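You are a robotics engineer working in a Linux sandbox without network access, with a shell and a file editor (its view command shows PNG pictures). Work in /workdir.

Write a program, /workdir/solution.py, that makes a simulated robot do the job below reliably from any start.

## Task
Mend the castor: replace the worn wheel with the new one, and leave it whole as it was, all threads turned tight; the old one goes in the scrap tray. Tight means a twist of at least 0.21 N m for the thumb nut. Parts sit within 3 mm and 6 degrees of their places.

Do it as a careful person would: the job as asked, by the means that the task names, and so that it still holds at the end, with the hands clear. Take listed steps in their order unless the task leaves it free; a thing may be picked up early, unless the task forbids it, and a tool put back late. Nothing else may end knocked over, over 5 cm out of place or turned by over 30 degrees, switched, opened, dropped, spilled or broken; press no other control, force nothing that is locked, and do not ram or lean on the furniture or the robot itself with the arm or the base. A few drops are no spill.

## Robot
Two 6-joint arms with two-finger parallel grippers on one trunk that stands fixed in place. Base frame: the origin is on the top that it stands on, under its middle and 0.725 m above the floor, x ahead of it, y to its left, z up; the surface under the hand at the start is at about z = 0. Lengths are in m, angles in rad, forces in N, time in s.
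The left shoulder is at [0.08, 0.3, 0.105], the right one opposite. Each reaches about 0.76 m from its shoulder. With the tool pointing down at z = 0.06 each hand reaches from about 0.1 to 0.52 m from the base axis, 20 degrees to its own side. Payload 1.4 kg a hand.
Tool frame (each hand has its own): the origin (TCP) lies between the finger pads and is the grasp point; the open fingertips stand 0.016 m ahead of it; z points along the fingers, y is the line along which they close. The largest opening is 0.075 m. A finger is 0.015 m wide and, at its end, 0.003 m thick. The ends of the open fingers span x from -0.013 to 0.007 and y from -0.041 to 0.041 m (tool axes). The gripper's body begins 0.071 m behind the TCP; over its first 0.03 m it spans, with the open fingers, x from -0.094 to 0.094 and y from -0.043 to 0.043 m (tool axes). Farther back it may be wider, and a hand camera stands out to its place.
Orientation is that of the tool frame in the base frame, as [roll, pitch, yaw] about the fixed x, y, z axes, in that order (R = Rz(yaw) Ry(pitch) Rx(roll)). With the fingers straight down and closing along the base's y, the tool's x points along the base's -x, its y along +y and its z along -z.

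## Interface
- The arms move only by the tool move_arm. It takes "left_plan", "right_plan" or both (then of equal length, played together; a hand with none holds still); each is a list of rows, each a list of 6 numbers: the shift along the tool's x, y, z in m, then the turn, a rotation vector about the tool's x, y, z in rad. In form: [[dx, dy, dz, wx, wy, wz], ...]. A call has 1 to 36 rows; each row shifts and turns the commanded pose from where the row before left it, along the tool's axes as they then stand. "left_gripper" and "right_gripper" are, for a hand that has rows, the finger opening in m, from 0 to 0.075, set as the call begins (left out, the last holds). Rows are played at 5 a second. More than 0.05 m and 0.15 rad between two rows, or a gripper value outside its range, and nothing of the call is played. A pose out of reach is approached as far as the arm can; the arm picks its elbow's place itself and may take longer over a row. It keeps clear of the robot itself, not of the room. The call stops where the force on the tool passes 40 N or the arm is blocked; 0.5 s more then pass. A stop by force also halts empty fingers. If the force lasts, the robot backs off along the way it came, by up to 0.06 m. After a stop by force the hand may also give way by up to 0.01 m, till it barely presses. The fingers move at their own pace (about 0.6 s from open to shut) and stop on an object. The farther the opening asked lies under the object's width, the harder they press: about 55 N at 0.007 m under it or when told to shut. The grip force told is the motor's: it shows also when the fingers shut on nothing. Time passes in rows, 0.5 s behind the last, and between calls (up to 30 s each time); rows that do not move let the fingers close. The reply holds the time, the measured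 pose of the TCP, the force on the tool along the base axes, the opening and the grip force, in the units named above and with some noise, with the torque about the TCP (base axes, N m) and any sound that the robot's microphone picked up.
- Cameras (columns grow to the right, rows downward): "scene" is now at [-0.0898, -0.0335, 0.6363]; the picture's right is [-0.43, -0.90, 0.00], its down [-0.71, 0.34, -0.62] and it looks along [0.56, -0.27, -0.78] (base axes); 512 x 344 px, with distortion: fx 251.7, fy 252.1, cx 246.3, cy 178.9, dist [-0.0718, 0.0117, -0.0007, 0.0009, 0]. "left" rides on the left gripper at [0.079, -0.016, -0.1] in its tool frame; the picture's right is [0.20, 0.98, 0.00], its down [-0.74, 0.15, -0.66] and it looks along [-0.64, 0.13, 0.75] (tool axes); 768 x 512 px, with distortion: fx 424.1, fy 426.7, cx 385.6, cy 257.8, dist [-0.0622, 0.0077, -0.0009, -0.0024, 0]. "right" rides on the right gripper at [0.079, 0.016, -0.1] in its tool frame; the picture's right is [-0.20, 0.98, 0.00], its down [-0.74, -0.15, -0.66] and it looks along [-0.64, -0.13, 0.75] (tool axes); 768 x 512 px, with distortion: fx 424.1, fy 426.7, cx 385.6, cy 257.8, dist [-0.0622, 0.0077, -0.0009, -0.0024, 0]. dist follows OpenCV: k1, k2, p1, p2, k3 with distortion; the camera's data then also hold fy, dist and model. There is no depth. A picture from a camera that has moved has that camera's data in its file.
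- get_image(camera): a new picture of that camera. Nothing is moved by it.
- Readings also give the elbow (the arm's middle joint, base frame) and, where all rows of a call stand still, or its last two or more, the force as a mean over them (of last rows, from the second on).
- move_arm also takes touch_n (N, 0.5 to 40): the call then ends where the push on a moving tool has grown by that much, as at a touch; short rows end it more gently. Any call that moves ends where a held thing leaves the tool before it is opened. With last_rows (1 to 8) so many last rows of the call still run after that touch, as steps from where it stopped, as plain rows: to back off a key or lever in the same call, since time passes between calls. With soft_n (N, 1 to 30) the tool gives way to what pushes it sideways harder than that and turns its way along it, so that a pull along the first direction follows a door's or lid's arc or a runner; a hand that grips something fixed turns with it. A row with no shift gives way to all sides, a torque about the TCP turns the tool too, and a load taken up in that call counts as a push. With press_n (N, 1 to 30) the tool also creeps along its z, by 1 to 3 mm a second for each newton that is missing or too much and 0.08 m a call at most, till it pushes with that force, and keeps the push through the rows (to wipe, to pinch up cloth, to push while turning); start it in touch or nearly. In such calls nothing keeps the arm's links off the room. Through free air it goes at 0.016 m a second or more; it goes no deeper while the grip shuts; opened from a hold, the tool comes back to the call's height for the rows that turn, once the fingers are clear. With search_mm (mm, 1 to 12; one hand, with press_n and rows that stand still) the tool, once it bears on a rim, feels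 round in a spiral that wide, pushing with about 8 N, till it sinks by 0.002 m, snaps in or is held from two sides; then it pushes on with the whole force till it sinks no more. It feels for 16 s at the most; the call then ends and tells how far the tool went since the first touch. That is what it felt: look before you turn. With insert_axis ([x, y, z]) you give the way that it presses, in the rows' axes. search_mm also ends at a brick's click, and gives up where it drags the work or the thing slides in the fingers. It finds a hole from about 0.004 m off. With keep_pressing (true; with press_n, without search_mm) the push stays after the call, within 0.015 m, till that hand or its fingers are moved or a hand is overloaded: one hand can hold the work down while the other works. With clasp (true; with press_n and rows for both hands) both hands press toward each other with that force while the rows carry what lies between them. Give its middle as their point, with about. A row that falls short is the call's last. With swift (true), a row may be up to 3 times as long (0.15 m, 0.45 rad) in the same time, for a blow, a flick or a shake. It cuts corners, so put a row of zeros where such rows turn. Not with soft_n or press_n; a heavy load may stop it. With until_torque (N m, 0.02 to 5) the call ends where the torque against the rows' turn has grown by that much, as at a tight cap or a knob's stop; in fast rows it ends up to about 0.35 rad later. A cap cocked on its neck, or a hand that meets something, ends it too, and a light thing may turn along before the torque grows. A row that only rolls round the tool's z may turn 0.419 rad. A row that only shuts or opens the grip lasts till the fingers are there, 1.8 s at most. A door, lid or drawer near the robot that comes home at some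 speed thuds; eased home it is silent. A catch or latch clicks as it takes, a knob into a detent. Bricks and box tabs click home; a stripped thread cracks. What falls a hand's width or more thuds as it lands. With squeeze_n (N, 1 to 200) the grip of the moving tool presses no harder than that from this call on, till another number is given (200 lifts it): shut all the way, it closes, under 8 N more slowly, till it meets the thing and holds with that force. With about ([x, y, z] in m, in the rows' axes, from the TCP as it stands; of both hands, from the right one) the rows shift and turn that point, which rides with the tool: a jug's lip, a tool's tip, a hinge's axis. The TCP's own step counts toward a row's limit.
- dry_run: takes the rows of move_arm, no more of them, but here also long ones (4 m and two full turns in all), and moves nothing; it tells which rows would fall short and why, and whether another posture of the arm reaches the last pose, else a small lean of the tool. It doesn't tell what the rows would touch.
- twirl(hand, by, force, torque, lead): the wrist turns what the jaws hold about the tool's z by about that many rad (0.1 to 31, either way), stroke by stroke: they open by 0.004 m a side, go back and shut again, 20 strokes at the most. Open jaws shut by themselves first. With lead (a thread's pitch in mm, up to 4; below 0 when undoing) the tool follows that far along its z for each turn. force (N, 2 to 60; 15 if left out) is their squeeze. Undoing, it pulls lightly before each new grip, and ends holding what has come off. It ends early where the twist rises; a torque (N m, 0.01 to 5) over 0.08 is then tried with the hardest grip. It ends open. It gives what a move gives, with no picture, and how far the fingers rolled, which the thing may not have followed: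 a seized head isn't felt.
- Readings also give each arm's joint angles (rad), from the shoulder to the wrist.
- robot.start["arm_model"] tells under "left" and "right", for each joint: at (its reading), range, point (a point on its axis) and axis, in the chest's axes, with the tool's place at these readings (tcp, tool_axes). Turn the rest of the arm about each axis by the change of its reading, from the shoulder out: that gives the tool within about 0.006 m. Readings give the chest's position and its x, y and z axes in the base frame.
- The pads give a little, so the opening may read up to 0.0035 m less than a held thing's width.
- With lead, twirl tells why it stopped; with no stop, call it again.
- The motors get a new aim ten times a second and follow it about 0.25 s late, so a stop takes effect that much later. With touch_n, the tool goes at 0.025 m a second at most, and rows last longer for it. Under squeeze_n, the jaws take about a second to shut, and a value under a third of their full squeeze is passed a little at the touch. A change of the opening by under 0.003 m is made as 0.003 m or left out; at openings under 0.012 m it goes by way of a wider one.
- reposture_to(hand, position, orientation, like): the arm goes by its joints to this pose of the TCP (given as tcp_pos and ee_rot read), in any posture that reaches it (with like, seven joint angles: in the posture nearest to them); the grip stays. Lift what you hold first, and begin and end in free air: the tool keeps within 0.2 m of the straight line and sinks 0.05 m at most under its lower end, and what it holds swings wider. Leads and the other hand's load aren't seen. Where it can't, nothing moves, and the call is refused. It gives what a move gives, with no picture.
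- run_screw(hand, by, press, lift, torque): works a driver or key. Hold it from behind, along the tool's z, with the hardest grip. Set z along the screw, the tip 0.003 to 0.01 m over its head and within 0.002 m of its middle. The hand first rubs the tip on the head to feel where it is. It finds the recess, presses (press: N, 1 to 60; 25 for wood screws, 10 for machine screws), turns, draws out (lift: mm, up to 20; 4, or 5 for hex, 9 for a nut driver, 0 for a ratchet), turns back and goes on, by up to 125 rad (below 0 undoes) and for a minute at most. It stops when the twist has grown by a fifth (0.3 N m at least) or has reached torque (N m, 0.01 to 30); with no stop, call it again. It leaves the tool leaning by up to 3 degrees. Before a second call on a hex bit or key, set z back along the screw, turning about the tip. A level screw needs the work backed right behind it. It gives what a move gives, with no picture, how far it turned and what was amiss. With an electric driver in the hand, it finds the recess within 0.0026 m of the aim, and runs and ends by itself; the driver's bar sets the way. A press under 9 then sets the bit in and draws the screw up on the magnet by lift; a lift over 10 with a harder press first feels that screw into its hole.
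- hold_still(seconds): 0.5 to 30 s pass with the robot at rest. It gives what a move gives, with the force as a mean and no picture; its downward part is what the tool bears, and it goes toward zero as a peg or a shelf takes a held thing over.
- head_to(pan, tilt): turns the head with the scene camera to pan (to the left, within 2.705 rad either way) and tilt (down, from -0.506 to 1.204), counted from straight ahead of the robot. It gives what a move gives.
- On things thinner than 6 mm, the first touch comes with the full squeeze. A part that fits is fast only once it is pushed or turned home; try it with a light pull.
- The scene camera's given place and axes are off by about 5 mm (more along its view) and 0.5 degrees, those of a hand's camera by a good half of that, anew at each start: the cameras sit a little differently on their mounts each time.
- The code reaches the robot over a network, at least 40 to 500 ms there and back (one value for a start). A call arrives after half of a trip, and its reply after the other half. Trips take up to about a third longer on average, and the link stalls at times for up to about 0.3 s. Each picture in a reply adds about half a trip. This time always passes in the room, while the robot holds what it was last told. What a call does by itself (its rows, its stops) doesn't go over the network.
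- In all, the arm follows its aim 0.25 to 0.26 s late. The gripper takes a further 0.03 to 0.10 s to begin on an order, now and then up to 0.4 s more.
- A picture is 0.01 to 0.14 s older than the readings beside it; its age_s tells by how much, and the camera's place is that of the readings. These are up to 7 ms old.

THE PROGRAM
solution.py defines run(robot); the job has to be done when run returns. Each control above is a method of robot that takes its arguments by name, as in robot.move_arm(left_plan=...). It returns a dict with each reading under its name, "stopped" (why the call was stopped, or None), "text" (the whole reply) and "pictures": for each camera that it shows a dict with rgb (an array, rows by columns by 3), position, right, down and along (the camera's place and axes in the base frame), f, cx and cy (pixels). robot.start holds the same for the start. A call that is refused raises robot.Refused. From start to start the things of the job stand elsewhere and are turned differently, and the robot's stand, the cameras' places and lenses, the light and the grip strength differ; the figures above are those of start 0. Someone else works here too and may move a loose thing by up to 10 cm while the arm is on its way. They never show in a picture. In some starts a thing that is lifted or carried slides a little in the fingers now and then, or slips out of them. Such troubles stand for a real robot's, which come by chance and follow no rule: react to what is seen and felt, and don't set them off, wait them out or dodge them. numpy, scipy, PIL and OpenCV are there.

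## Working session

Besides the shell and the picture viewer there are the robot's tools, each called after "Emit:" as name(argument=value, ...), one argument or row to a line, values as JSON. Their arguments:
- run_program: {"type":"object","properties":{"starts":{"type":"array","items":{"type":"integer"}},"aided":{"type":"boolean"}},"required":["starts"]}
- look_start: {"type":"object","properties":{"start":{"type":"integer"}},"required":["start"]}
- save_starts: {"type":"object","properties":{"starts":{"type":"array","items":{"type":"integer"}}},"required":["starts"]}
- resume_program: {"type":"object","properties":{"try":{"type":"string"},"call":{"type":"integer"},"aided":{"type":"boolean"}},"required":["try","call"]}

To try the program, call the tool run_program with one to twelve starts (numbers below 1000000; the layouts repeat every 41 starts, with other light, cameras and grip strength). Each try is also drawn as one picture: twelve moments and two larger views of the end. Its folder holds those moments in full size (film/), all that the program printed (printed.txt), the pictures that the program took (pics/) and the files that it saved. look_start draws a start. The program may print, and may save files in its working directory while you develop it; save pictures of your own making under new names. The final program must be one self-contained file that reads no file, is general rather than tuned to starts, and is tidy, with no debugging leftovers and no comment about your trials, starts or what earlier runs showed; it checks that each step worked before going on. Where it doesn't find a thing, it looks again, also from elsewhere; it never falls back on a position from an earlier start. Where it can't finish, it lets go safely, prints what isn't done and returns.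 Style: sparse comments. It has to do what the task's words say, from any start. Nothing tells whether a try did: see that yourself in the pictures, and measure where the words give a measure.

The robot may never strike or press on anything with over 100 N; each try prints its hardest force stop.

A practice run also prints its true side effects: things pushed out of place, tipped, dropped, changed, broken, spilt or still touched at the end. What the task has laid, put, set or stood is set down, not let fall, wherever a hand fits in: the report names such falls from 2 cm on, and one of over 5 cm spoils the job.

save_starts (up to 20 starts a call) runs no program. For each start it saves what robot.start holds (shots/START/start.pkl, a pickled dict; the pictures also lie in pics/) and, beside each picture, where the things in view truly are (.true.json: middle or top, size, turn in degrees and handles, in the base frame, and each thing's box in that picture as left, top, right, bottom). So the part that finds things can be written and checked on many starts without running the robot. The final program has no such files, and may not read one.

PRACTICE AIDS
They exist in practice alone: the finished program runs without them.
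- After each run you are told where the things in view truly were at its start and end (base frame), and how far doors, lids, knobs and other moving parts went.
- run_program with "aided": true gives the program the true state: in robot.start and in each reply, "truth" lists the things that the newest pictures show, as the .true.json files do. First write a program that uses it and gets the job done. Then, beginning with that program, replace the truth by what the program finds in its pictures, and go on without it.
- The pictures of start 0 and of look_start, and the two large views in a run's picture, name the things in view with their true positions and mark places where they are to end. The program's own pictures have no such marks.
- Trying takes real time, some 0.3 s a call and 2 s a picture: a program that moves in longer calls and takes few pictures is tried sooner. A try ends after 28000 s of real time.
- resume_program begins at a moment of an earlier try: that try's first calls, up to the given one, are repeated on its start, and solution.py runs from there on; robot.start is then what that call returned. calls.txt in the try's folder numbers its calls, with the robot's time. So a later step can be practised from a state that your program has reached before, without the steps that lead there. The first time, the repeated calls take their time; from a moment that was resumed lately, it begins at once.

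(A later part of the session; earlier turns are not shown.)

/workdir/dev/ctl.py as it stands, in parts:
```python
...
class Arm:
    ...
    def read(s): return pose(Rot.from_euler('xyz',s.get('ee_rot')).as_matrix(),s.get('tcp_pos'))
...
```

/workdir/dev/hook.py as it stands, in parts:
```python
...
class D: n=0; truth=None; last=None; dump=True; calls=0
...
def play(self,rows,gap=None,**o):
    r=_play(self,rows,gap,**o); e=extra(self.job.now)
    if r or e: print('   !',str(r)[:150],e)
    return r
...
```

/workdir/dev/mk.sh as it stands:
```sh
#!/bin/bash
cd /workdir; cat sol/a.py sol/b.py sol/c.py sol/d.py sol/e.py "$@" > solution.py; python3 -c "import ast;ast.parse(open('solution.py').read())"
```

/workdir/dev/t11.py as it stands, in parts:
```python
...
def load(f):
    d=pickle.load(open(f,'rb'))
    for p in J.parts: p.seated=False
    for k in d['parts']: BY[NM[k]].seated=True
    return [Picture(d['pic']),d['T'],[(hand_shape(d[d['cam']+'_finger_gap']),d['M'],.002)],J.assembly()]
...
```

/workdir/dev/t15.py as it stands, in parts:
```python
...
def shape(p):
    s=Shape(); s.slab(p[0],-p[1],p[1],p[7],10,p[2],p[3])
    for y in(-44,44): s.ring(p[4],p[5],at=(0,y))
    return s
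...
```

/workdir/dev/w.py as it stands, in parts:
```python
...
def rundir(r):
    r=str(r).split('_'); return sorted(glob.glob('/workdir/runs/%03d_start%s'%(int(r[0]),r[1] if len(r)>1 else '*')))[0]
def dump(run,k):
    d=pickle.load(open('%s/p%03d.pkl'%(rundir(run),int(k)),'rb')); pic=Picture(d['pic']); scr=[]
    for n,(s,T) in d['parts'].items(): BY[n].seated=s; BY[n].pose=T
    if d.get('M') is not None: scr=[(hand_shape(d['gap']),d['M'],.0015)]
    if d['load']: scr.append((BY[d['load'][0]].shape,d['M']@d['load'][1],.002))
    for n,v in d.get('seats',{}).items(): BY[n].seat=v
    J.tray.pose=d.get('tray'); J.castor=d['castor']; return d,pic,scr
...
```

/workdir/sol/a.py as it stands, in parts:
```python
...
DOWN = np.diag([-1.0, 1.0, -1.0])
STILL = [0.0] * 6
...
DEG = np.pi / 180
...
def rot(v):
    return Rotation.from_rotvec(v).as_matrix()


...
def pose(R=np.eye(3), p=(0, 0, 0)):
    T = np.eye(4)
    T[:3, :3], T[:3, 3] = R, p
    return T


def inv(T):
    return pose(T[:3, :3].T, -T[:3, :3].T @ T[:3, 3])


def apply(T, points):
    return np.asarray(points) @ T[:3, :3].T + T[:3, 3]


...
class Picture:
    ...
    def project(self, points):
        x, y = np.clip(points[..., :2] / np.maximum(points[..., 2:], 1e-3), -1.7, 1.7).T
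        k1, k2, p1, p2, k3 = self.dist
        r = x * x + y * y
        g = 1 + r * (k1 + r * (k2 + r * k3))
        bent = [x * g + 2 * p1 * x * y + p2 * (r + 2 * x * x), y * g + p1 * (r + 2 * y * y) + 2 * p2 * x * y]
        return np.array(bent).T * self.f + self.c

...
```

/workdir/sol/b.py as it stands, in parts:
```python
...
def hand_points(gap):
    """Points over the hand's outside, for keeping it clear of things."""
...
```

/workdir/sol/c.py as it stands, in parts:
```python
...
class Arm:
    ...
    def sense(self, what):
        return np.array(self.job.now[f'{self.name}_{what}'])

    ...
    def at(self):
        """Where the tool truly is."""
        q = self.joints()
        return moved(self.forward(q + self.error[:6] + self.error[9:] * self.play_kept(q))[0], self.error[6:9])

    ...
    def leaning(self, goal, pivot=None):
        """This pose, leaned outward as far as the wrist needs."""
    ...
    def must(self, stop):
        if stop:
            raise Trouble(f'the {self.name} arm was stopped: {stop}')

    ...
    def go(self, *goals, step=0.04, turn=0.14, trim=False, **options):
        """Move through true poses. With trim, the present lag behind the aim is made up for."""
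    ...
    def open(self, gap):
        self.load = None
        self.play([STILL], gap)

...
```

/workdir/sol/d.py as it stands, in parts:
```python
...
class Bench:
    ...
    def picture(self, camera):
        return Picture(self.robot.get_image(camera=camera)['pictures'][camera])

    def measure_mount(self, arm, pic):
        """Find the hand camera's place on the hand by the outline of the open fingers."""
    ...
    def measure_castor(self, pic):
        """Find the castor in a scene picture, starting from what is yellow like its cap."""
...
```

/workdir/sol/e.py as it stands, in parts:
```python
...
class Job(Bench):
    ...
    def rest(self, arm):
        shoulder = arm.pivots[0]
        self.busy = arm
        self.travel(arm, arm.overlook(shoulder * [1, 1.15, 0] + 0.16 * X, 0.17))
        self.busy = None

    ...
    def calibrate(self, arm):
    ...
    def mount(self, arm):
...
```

View /workdir/pics/m.png

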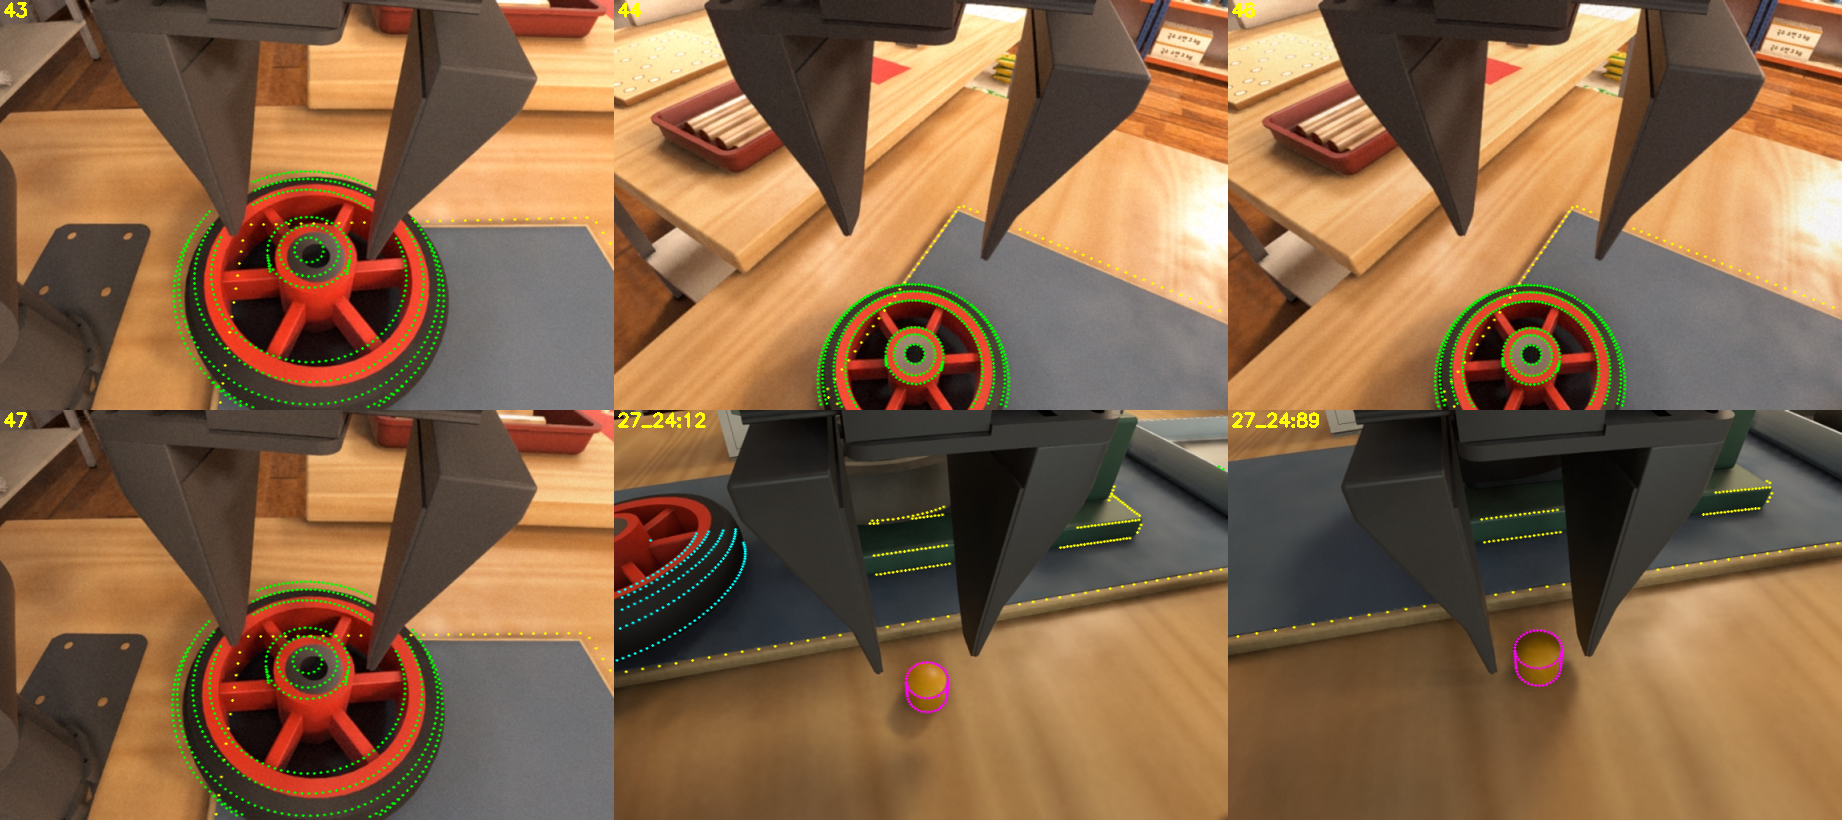

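```bash
cd /workdir; cat > dev/e13.py <<'E'
def run(robot):
    j=Job(robot)
    for arm in j.arms: j.measure_mount(arm,Picture(robot.start['pictures'][arm.name]))
    for arm in j.arms: j.rest(arm)
    j.now=robot.head_to(pan=0,tilt=1.); j.measure_castor(j.picture('scene'))
    for arm in j.arms: j.calibrate(arm)
    L,R=j.arms; j.rest(R); j.busy=None
    L.must(L.go(pose(rot(Z*-80*DEG)@rot(-Y*40*DEG)@DOWN,(.24,.06,.19))))
    for k,(hd,gap) in enumerate(((10,.075),(10,.034),(90,.034),(90,.075),(-60,.034))):
        R.must(R.go(R.leaning(pose(rot(Z*hd*DEG)@DOWN,(.2,-.16,.16))),gap=gap)); R.play([STILL]*3)
        j.picture('left'); pickle.dump(dict(pic=D.last,T=L.mount@inv(L.at())@R.at(),gap=float(R.sense('finger_gap'))),open('h%d.pkl'%k,'wb'))
E
dev/mk.sh dev/hook.py dev/e13.py
```

```text
(no output)
```

Emit:
run_program(
  starts=[3],
  aided=true,
)

```text
start 3: the program ran to its end; ended at 73 s after 46 calls; force stops 0; side effects: none; picture: runs/028_start3/film.png
truly, at the start (base frame, m): new wheel middle [0.257, 0.381, 0.031], turned -5.0 degrees; side plate middle [0.3, -0.059, 0.099], turned -90.0 degrees; thumb nut middle [0.3, -0.103, 0.111], turned -90.0 degrees; thumb nut middle [0.3, -0.015, 0.111], turned -90.0 degrees; yellow axle cap middle [0.3, -0.015, 0.126], turned -90.0 degrees; worn wheel middle [0.3, -0.015, 0.059], turned -90.0 degrees; scrap tray top [0.31, -0.35, 0.013], turned -90.0 degrees; scrap tray middle [0.31, -0.35, 0.023], turned -90.0 degrees; castor fork in its holder middle [0.3, -0.078, 0.068], turned -90.0 degrees; repair board middle [0.32, -0.015, 0.005], turned -90.0 degrees; ginger sweet carton back flap middle [0.365, -0.645, 0.215], turned to 106.0 degrees (shut 0.0, open 108.0); castor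 leaflet middle [0.628, 0.012, 0.133], turned -90.0 degrees; yut throwing stick middle [0.43, 0.682, 0.046], turned -90.0 degrees; yut throwing stick middle [0.43, 0.714, 0.046], turned -90.0 degrees; game tray middle [0.43, 0.73, 0.05], turned -180.0 degrees
truly, at the end (base frame, m): new wheel middle [0.257, 0.381, 0.031], turned -5.0 degrees; white spacer middle [0.3, -0.015, 0.087], turned -90.0 degrees; side plate middle [0.3, -0.059, 0.099], turned -90.0 degrees; thumb nut middle [0.3, -0.103, 0.111], turned -90.0 degrees; thumb nut middle [0.3, -0.015, 0.111], turned -90.0 degrees; yellow axle cap middle [0.3, -0.015, 0.126], turned -90.0 degrees; worn wheel middle [0.3, -0.015, 0.059], turned -90.0 degrees; scrap tray top [0.31, -0.35, 0.013], turned -90.0 degrees; castor fork in its holder middle [0.3, -0.078, 0.068], turned -90.0 degrees; repair board middle [0.32, -0.015, 0.005], turned -90.0 degrees; scrap tray middle [0.31, -0.35, 0.023], turned -90.0 degrees; castor leaflet middle [0.628, 0.012, 0.133], turned -90.0 degrees
truly, parts that move: ginger sweet carton back flap turns from 0 (shut) to 108 (open) degrees: 106 at the start, 106 to 106 on the way, 106 at the end
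L0 l t19 sc 0.80/702 inn [ 5.5  9.1 -1.6] 2.6 tcp [-33.8  30.6 215.7]
L1 l t24 sc 0.77/682 inn [ 0.9  1.1 -0.9] 0.4 tcp [-31.5  16.5 196.9]
L2 l t28 sc 0.76/704 inn [-0.2 -0.9  0.8] 0.2 tcp [-32.2  14.3 196.8]
L3 r t36 sc 0.75/760 inn [ 5.9 -1.2 -1.8] 6.3 tcp [-35.5 -72.8 214.6]
L4 r t40 sc 0.79/795 inn [0.4 1.  0. ] 0.1 tcp [-27.9 -58.7 198.8]
L5 r t45 sc 0.79/684 inn [ 0.8 -1.2 -0.3] 0.3 tcp [-26.8 -61.  199.3]
```

```bash
cd /workdir; cat > dev/t18.py <<'E'
import sys; sys.argv=['x']; __name__='q'
exec(open('/workdir/dev/w.py').read())
ims=[]
for k in range(5):
    try: d=pickle.load(open(rundir(28)+'/h%d.pkl'%k,'rb'))
    except FileNotFoundError: continue
    pic=Picture(d['pic']); im=(np.clip(pic.rgb/200.,0,1)**.6*255).astype(np.uint8)[:,:,::-1].copy()
    for u in pic.project(apply(d['T'],hand_points(d['gap']))): cv2.circle(im,tuple(np.round(u).astype(int)),1,(0,255,255),-1)
    ims.append(im[::-1,::-1])
while len(ims)%2: ims.append(ims[0]*0)
cv2.imwrite('pics/m.png',np.vstack([np.hstack(ims[k:k+2]) for k in range(0,len(ims),2)]))
E
python3 dev/t18.py
```

```text
(no output)
```

View /workdir/pics/m.png

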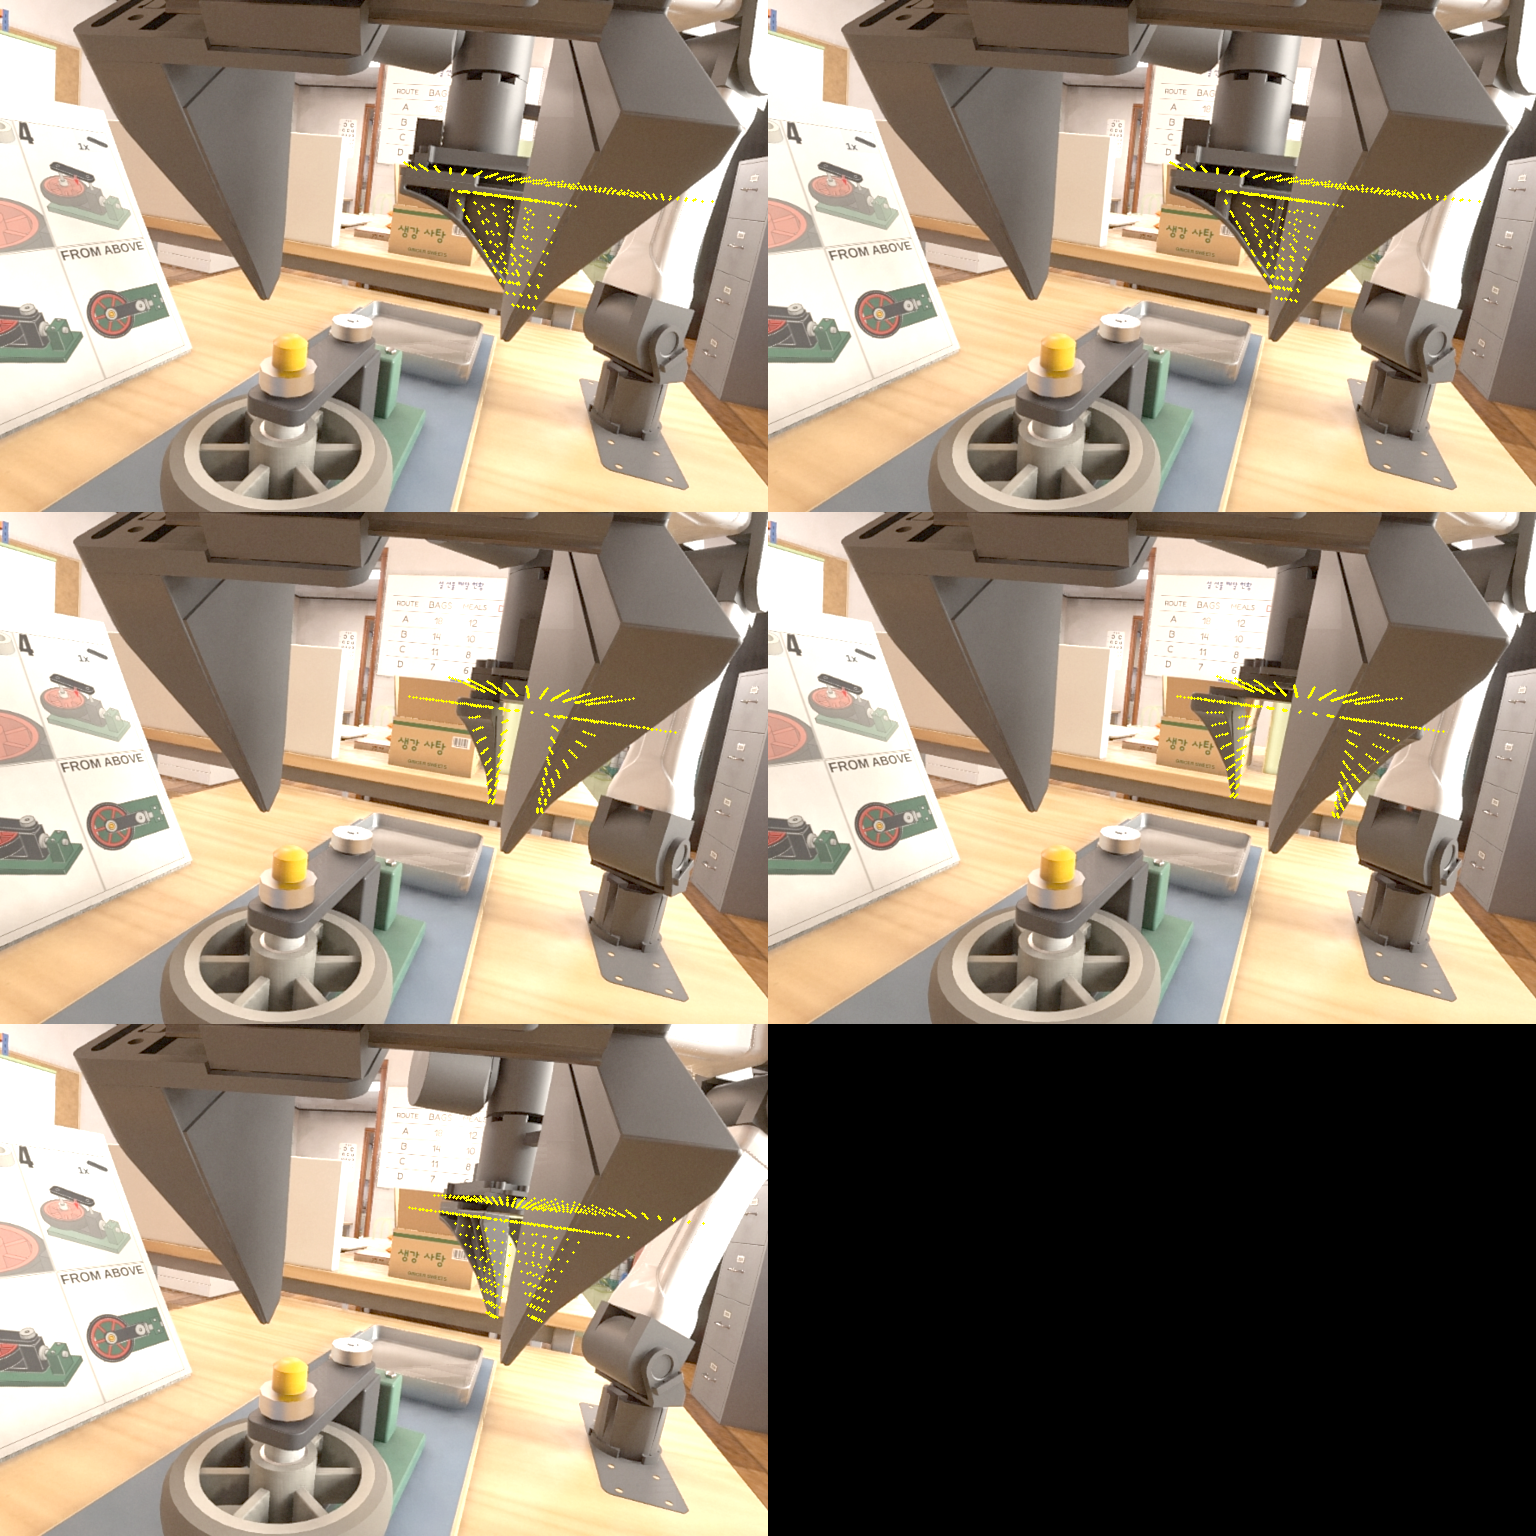

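```bash
cd /workdir; cat > dev/t18.py <<'E'
import sys; sys.argv=['x']; __name__='q'
exec(open('/workdir/dev/w.py').read())
ims=[]
for k,plane in((1,'xz'),(3,'yz')):
    d=pickle.load(open(rundir(28)+'/h%d.pkl'%k,'rb')); pic=Picture(d['pic']); im=(np.clip(pic.rgb/200.,0,1)**.6*255).astype(np.uint8)[:,:,::-1].copy()
    A,B=np.meshgrid(np.arange(-110,30,.2) if plane=='xz' else np.arange(-80,80,.2),np.arange(-130,25,.2))
    P=np.stack([A,0*A+20,B] if plane=='xz' else [0*A-45,A,B],-1)/1e3
    uv=pic.project(apply(d['T'],P)).astype(np.float32); w=cv2.remap(im,uv[...,0],uv[...,1],cv2.INTER_CUBIC)
    for a in range(-110,90,10):
        c=int((a-A[0,0])*5)
        if 0<=c<w.shape[1]: w[::4,c]=(0,255,255); cv2.putText(w,str(a),(c-10,w.shape[0]-5),0,.4,(0,0,255))
    for b in range(-130,25,10): r=(b+130)*5; w[r,::4]=(0,255,255); cv2.putText(w,str(b),(2,r+4),0,.4,(0,0,255))
    ims.append(w)
cv2.imwrite('pics/m.png',np.hstack(ims))
E
python3 dev/t18.py
```

```text
(no output)
```

View /workdir/pics/m.png

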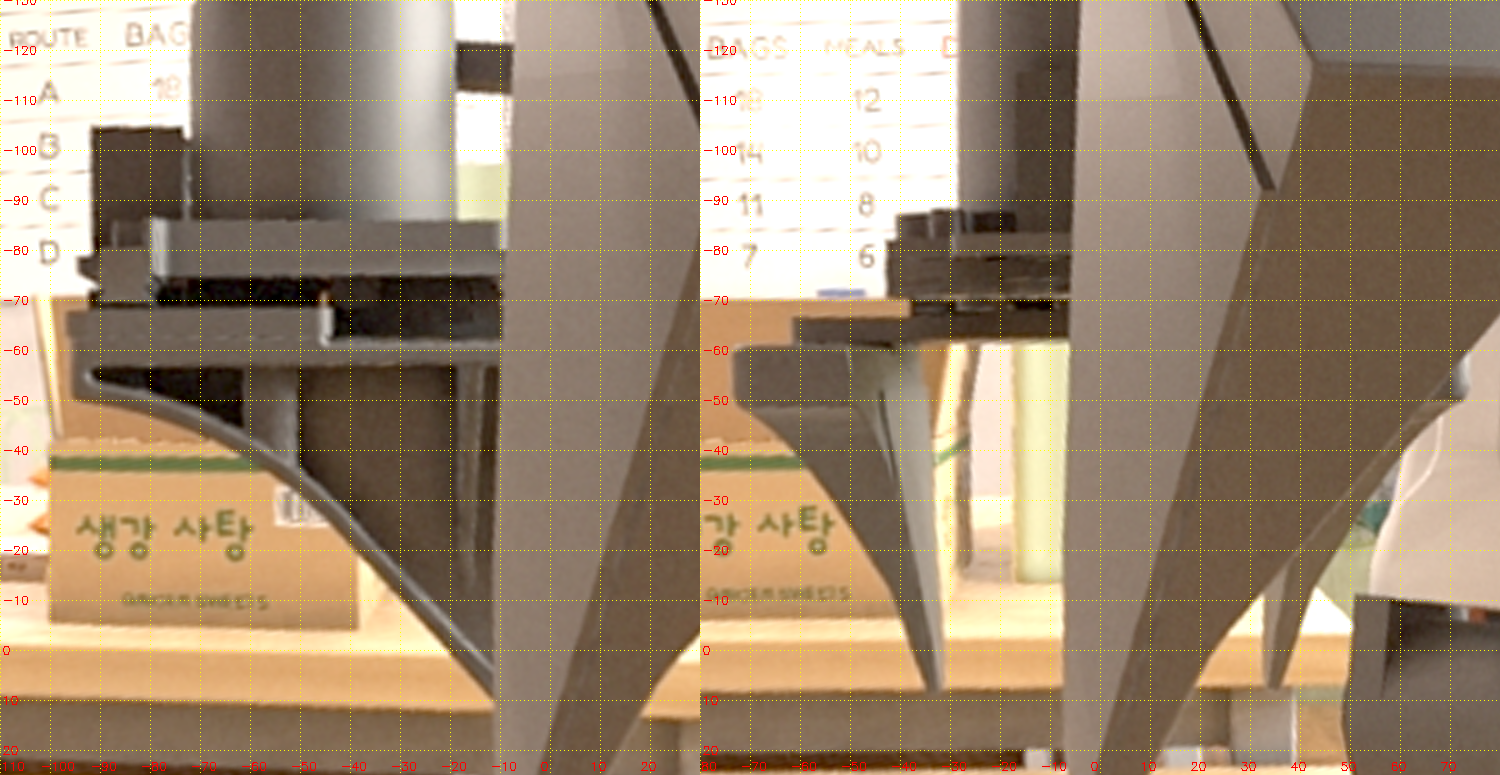

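```bash
cd /workdir && ls && ls dev sol && wc -l sol/*.py && cat dev/mk.sh && cat sol/a.py
```

```text
dev
mont.py
pics
runs
shots
sol
sol_v1
solution.py
start0
summ.py
dev:
ba.py
base0.py
base1.py
cn.sh
crop.py
ctl.py
e1.py
e10.py
e11.py
e12.py
e13.py
e2.py
e3.py
e4.py
e5.py
e6.py
e7.py
e8.py
e9.py
fpar.pk
he3.pk
hook.py
kin.py
m.py
mk.sh
mod0.py
mod1.py
p1.pk
poses.pk
poses2.pk
poses3.pk
t1.py
t10.py
t11.py
t12.py
t13.py
t14.py
t15.py
t16.py
t17.py
t18.py
t2.py
t3.py
t4.py
t5.py
t6.py
t7.py
t8.py
t9.py
v.py
vis.py
w.py
x0.py
z.py

sol:
a.py
b.py
c.py
d.py
e.py
  355 sol/a.py
  148 sol/b.py
  200 sol/c.py
  187 sol/d.py
  544 sol/e.py
 1434 total
#!/bin/bash
cd /workdir; cat sol/a.py sol/b.py sol/c.py sol/d.py sol/e.py "$@" > solution.py; python3 -c "import ast;ast.parse(open('solution.py').read())"
"""Replace the wheel of a castor that lies in its holder, axle upright.

Edge models of the castor and its parts are fitted to the hand cameras' pictures. The fits tell where
the parts are and also correct the arms' joint readings. Models are drawn in mm, all else is in m.
"""
import cv2
import numpy as np
from scipy.ndimage import maximum_filter
from scipy.spatial import ConvexHull
from scipy.spatial.transform import Rotation

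X, Y, Z = np.eye(3)
DOWN = np.diag([-1.0, 1.0, -1.0])
STILL = [0.0] * 6
FIXED = 0, 0
DEG = np.pi / 180
PADS = np.array([-0.0005, 0, 0.0105])


class Trouble(Exception):
    """A step that did not work."""


class Slipped(Trouble):
    """The part has left the fingers."""


# ---------------------------------------------------------------- geometry

def unit(v):
    v = np.asarray(v, float)
    return v / np.maximum(np.linalg.norm(v, axis=-1, keepdims=True), 1e-12)


def rot(v):
    return Rotation.from_rotvec(v).as_matrix()


def log(R):
    return Rotation.from_matrix(R).as_rotvec()


def pose(R=np.eye(3), p=(0, 0, 0)):
    T = np.eye(4)
    T[:3, :3], T[:3, 3] = R, p
    return T


def inv(T):
    return pose(T[:3, :3].T, -T[:3, :3].T @ T[:3, 3])


def apply(T, points):
    return np.asarray(points) @ T[:3, :3].T + T[:3, 3]


def moved(T, shift):
    return pose(T[:3, :3], T[:3, 3] + shift)


def twist(x, centre):
    R = rot(x[3:])
    return pose(R, centre - R @ centre + x[:3])


def nearest_rotation(columns):
    u, _, v = np.linalg.svd(np.array(columns, float).T)
    return u @ v


def turn_between(a, b):
    axis = np.cross(a, b)
    return rot(unit(axis) * np.arctan2(np.linalg.norm(axis), np.dot(a, b)))


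def bearing(v):
    return np.arctan2(v[1], v[0])


def wrap(angle, period=2 * np.pi):
    return (angle + period / 2) % period - period / 2


def tilt(T):
    return np.arccos(min(1.0, abs(T[2, 2])))


def apart(a, b):
    return np.linalg.norm((np.asarray(a) - b)[..., :2], axis=-1)


# ---------------------------------------------------------------- pictures and edge models

def faint(image):
    """The slope at which an edge counts half: lower in the dark."""
    return np.clip(0.02 * image.mean(-1), 2, 4)


class Picture:
    def __init__(self, data):
        self.rgb = np.asarray(data['rgb'])
        self.size = np.array(self.rgb.shape[1::-1])
        self.pose = pose(nearest_rotation([data['right'], data['down'], data['along']]), data['position'])
        self.f = np.array([data['f'], data.get('fy', data['f'])])
        self.c = np.array([data['cx'], data['cy']])
        self.dist = np.array(data.get('dist', np.zeros(5)), float)
        self.image = cv2.GaussianBlur(np.sqrt(self.rgb.astype(np.float32) + 12) * 16, (0, 0), 0.8)
        self.maps = None

    def project(self, points):
        x, y = np.clip(points[..., :2] / np.maximum(points[..., 2:], 1e-3), -1.7, 1.7).T
        k1, k2, p1, p2, k3 = self.dist
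        r = x * x + y * y
        g = 1 + r * (k1 + r * (k2 + r * k3))
        bent = [x * g + 2 * p1 * x * y + p2 * (r + 2 * x * x), y * g + p1 * (r + 2 * y * y) + 2 * p2 * x * y]
        return np.array(bent).T * self.f + self.c

    def ray(self, uv):
        flat = ((np.asarray(uv, float) - self.c) / self.f).reshape(1, 1, 2)
        return unit([*cv2.undistortPoints(flat, np.eye(3), self.dist).ravel(), 1])

    def shows(self, points):
        uv = self.project(points)
        return (points[..., 2] > 0.02) & ((uv > 3) & (uv < self.size - 4)).all(-1)

    def sample(self, uv):
        uv = uv.astype(np.float32)
        return cv2.remap(self.image, uv[..., 0], uv[..., 1], cv2.INTER_LINEAR,
                         borderMode=cv2.BORDER_REPLICATE)

    def edge_maps(self):
        """How much each pixel looks like an edge, for twelve directions."""
        if self.maps is None:
            smooth = cv2.GaussianBlur(self.image, (0, 0), 0.8)
            gx, gy = cv2.Sobel(smooth, -1, 1, 0) / 8, cv2.Sobel(smooth, -1, 0, 1) / 8
            xx, xy, yy = (a.sum(2) for a in (gx * gx, gx * gy, gy * gy))
            size = np.sqrt(xx + yy)
            weight, maps = size / (size + faint(smooth)), []
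            for c, s in zip(np.cos(np.arange(12) * np.pi / 12), np.sin(np.arange(12) * np.pi / 12)):
                share = (c * c * xx + 2 * c * s * xy + s * s * yy) / (size * size + 1e-6)
                maps.append(cv2.GaussianBlur((share ** 6 - 0.226) * weight, (0, 0), 1.6))
            self.maps = np.array(maps, np.float32)
        return self.maps


class Shape:
    """Samples along the edges of a rigid thing, and convex solids that hide what is behind it.

    A sample holds: place, tangent, the normals of its two faces, rounding, and for a pole its side."""

    def __init__(self, step=2.5):
        self.step, self.edges, self.solids = step, np.zeros((0, 14)), []

    def add(self, other, shift):
        edges = other.edges.copy()
        edges[:, :3] += shift
        self.edges = np.vstack([self.edges, edges])
        self.solids += [np.c_[s[:, :3], s[:, 3] + s[:, :3] @ shift] for s in other.solids]

    def edge(self, points, tangent, n1, n2, radius=0, side=0):
        one = np.ones((len(points), 1))
        columns = [points / 1e3, unit(tangent), unit(n1), unit(n2), radius / 1e3, side]
        self.edges = np.vstack([self.edges, np.hstack([c * one for c in columns])])

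    def line(self, a, b, n1=Z, n2=Z, radius=0, side=0, step=None):
        a, b = np.array(a, float), np.array(b, float)
        n = max(1, round(np.linalg.norm(b - a) / (step or self.step)))
        self.edge(a + np.outer((np.arange(n) + 0.5) / n, b - a), b - a, n1, n2, radius, side)

    def ring(self, r, z, n1=(0, 1), n2=(0, 1), at=(0, 0), radius=0, arc=(0, 2 * np.pi)):
        n = max(2, round((arc[1] - arc[0]) * max(r, 5) / self.step))
        a = arc[0] + (np.arange(n) + 0.5) / n * (arc[1] - arc[0])
        out = np.c_[np.cos(a), np.sin(a), 0 * a]
        self.edge(out * r + [*at, z], np.cross(Z, out), out * n1[0] + Z * n1[1], out * n2[0] + Z * n2[1],
                  radius)

    def solid(self, points):
        planes = np.unique(np.round(ConvexHull(np.array(points, float)).equations, 5), axis=0)
        self.solids.append(planes * [1, 1, 1, -1e-3])

    def block(self, low, high):
        self.solid([(x, y, z) for x in (low[0], high[0]) for y in (low[1], high[1])
                    for z in (low[2], high[2])])

    def sector(self, profile, angles=np.arange(12) * np.pi / 6, at=(0, 0)):
        self.solid([(at[0] + r * np.cos(a), at[1] + r * np.sin(a), z) for a in angles for r, z in profile])

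    def pole(self, r, z0, z1, at=(0, 0)):
        for side in (-1, 1):
            self.line([*at, z0], [*at, z1], X, X, r, side)
        self.sector([(r, z0), (r, z1)], at=at)

    def box(self, low, high, r):
        low, high, axes = np.array(low, float), np.array(high, float), np.eye(3)
        for a, b, c in ((0, 1, 2), (1, 2, 0), (2, 0, 1)):
            for sb, sc in ((-1, -1), (-1, 1), (1, -1), (1, 1)):
                start = np.where(axes[b] * sb + axes[c] * sc > 0, high - r, low + r)
                self.line(start, start + axes[a] * (high - low - 2 * r), axes[b] * sb, axes[c] * sc, r)
        self.block(low + 0.45 * r, high - 0.45 * r)

    def slab(self, x, y0, y1, z0, z1, corner, r):
        """A plate with round corners and edges."""
        centres = [(x - corner, y1 - corner), (corner - x, y1 - corner),
                   (corner - x, y0 + corner), (x - corner, y0 + corner)]
        for z, n in ((z0 + r, -1), (z1 - r, 1)):
            for k, out in enumerate((X, Y, -X, -Y)):
                a, b = (np.r_[c, z] + out * (corner - r) for c in (centres[k - 1], centres[k]))
                self.line(a, b, out, n * Z, r)
                self.ring(corner - r, z, (1, 0), (0, n), centres[k], r, (k * np.pi / 2, (k + 1) * np.pi / 2))
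        self.solid([(cx + (corner - r / 2) * dx, cy + (corner - r / 2) * dy, z) for cx, cy in centres
                    for dx, dy in ((1, 0), (0, 1), (-1, 0), (0, -1)) for z in (z0 + r / 2, z1 - r / 2)])

    def seen(self, T):
        """Points and tangents in the camera's frame, and weights: 0 for edges that face away."""
        c, t, n1, n2, r, side = np.split(self.edges, [3, 6, 9, 12, 13], axis=1)
        eye = inv(T)[:3, 3] - c
        eye -= (eye * t).sum(1, keepdims=True) * t
        sine = np.clip(r / np.linalg.norm(eye, axis=1, keepdims=True), 0, 0.9)
        eye, middle = unit(eye), unit(n1 + n2)
        f1, f2 = ((eye * n).sum(1, keepdims=True) > 0 for n in (n1, n2))
        out = np.cross(t, eye)
        out *= np.where(side != 0, side, np.sign((out * middle).sum(1, keepdims=True)))
        crease = f1 & f2 & (side == 0)
        points = c + r * np.where(crease, middle, out * np.sqrt(1 - sine ** 2) + eye * sine)
        weight = (f1 | f2 | (side != 0)) * np.where(crease & (r > 0), 0.15, 1)
        return apply(T, points), t @ T[:3, :3].T, weight[:, 0]

    def holds(self, T, points, margin):
        local = apply(inv(T), points)
        return any((local @ planes[:, :3].T < planes[:, 3] + margin).all(1).any() for planes in self.solids)

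    def hides(self, T, points, grow):
        eye = inv(T)[:3, 3]
        rays = apply(inv(T), points) - eye
        hidden = np.zeros(len(points), bool)
        for planes in self.solids:
            slope = rays @ planes[:, :3].T
            t = (planes[:, 3] + grow - planes[:, :3] @ eye) / np.where(slope == 0, 1e-12, slope)
            hidden |= np.where(slope < 0, t, 0).max(1) < np.minimum(np.where(slope >= 0, t, 1).min(1), 1)
        return hidden


class Fit:
    def __init__(self, T, cov, hits=0.0, score=0.0):
        self.pose, self.cov, self.hits, self.score = T, cov, hits, score


def visible(pic, shape, T, screens):
    points, _, weight = shape.seen(T)
    index = np.flatnonzero((weight > 0) & pic.shows(points))
    for screen, place, grow in [(shape, T, -0.0004), *screens]:
        index = index[~screen.hides(place, points[index], grow)]
    return index


def outline(pic, points, tangents):
    """Pixels, normals and foreshortening of edge samples."""
    uv = pic.project(points)
    step = pic.project(points + 1e-4 * tangents) - uv
    length = np.linalg.norm(step, axis=1) * points[:, 2] / (1e-4 * pic.f[0])
    return uv, unit(step[:, ::-1] * [-1, 1]), np.minimum(length, 1)


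def nearest_edges(pic, uv, normal, spread):
    """The likeliest edge pixel along each normal, and its strength from 0 to 1."""
    reach = np.ceil(2 * spread + 0.5)
    steps = np.arange(-reach - 1.5, reach + 1.51, 0.5)
    across = uv[:, None] + steps[:, None] * normal[:, None]
    along = (normal[:, ::-1] * [1, -1])[:, None]
    profile = np.mean([pic.sample(across + k * along) for k in (-2.4, -1.2, 0, 1.2, 2.4)], axis=0)
    slope = np.linalg.norm(profile[:, 2:] - profile[:, :-2], axis=2)
    a, b, c = slope[:, :-2], slope[:, 1:-1], slope[:, 2:]
    offset = steps[2:-2] + np.clip(0.25 * (a - c) / np.minimum(a - 2 * b + c, -1e-6), -0.5, 0.5)
    strength = np.where((b >= a) & (b > c), b * b / (b * b + faint(profile[:, 2:-2]) ** 2), 0)
    merit = strength * np.sqrt(b) * np.exp(-0.5 * (offset / (1.3 * spread)) ** 2)
    best = np.arange(len(uv)), merit.argmax(1)
    return uv + normal * offset[best][:, None], strength[best]


def refine(pic, shape, T, screens, centre, slack, prior=None, axes=None, widest=6):
    """Fit a pose to the edges. slack is the prior's spread along and about the axes, at the centre."""
    prior = T if prior is None else prior
    basis = np.kron(np.eye(2), prior[:3, :3] if axes is None else axes)
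    stiffness = basis @ np.diag(1 / np.square(slack)) @ basis.T
    for stage, spread in enumerate(s for s in (6, 4, 2.5, 1.5, 1.2, 1) if s <= widest):
        if stage in (0, 2):
            index = visible(pic, shape, T, screens)
        if len(index) < 6:
            return Fit(T, np.linalg.inv(stiffness))
        points, tangents, weight = (a[index] for a in shape.seen(T))
        uv, normal, length = outline(pic, points, tangents)
        weight = weight * length
        goal, strength = nearest_edges(pic, uv, normal, spread)
        for _ in range(3):
            c, uv = apply(T, centre), pic.project(points)
            g = np.stack([((pic.project(points + 1e-6 * e) - uv) * normal).sum(1) for e in (X, Y, Z)], 1)
            J = np.hstack([g, np.cross(points - c, g)]) / 1e-6
            miss = ((goal - uv) * normal).sum(1)
            w = weight * strength / (1 + (miss / (0.6 * spread)) ** 2) ** 2 / (0.8 * spread) ** 2
            pull = np.r_[apply(prior, centre) - c, log(prior[:3, :3] @ T[:3, :3].T)]
            H = J.T @ (J * w[:, None]) + stiffness
            change = twist(np.linalg.solve(H, J.T @ (w * miss) + stiffness @ pull), c)
            T, points = change @ T, apply(change, points)
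    hits = (weight * strength * np.exp(-0.5 * (miss / 0.8) ** 2)).sum()
    return Fit(T, np.linalg.inv(H), hits, hits / weight.sum())


def slide(pic, shape, T, screens, centre, reach, turns=(0,), scales=(1,)):
    """Shift, turn and scale the outline in the picture. Gives (merit, pose) for the best matches."""
    index = visible(pic, shape, T, screens)
    if len(index) < 12:
        return []
    points, tangents, weight = (a[index[::len(index) // 350 + 1]] for a in shape.seen(T))
    c, maps, found = apply(T, centre), pic.edge_maps(), []
    shifts = np.arange(-reach, reach + 1, 2)
    for turn in turns:
        for scale in scales:
            change = twist(np.r_[c * (1 / scale - 1), unit(c) * turn], c)
            uv, normal, length = outline(pic, apply(change, points), tangents @ change[:3, :3].T)
            bins = np.round(bearing(normal.T) * 12 / np.pi).astype(int) % 12
            merit = np.zeros((len(shifts),) * 2, np.float32)
            for k, (u, v), w in zip(bins, np.round(uv).astype(int) - reach, weight * length):
                i, j = max(0, (1 - v) // 2), max(0, (1 - u) // 2)
                patch = maps[k, v + 2 * i:max(0, v + 2 * reach + 1):2, u + 2 * j:max(0, u + 2 * reach + 1):2]
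                merit[i:i + patch.shape[0], j:j + patch.shape[1]] += w * patch
            merit /= (weight * length).sum()
            peaks = (merit == cv2.dilate(merit, np.ones((5, 5)))) & (merit > 0.6 * merit.max())
            found += [(merit[i, j], shifts[[j, i]], change) for i, j in zip(*np.nonzero(peaks))]
    best = []
    for merit, shift, change in sorted(found, key=lambda f: -f[0])[:60]:
        if len(best) < 3 and all(np.hypot(*(shift - b[1])) > 5 for b in best):
            swing = turn_between(unit(c), pic.ray(pic.project(c) + shift))
            best.append((merit, shift, pose(swing) @ change @ T))
    return [(merit, place) for merit, _, place in best]


def scan(pic, shape, T, screens, centre, axes, spans):
    """Try a grid of shifts along the axes and turns about them, each span as (step, count either way).

    Gives the best few poses."""
    index = visible(pic, shape, T, screens)
    if len(index) < 12:
        return []
    points, tangents, weight = (a[index[::len(index) // 150 + 1]] for a in shape.seen(T))
    _, normal, length = outline(pic, points, tangents)
    bins, c = np.round(bearing(normal.T) * 12 / np.pi).astype(int) % 12, apply(T, centre)
    grid = np.meshgrid(*(step * np.arange(-count, count + 1) for step, count in spans), indexing='ij')
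    moves = np.stack(grid, -1).reshape(-1, 2, 3) @ axes.T
    tried = points + moves[:, :1] + np.cross(moves[:, 1:], points - c)
    u, v = np.clip(np.round(pic.project(tried.astype(np.float32))), 0, pic.size - 1).astype(int).T
    merit = ((weight * length) @ pic.edge_maps()[bins[:, None], v, u]).reshape(grid[0].shape)
    peaks = np.flatnonzero(merit == maximum_filter(merit, 5))
    return [twist(moves[k].ravel(), c) @ T for k in peaks[np.argsort(-merit.ravel()[peaks])[:4]]]
```

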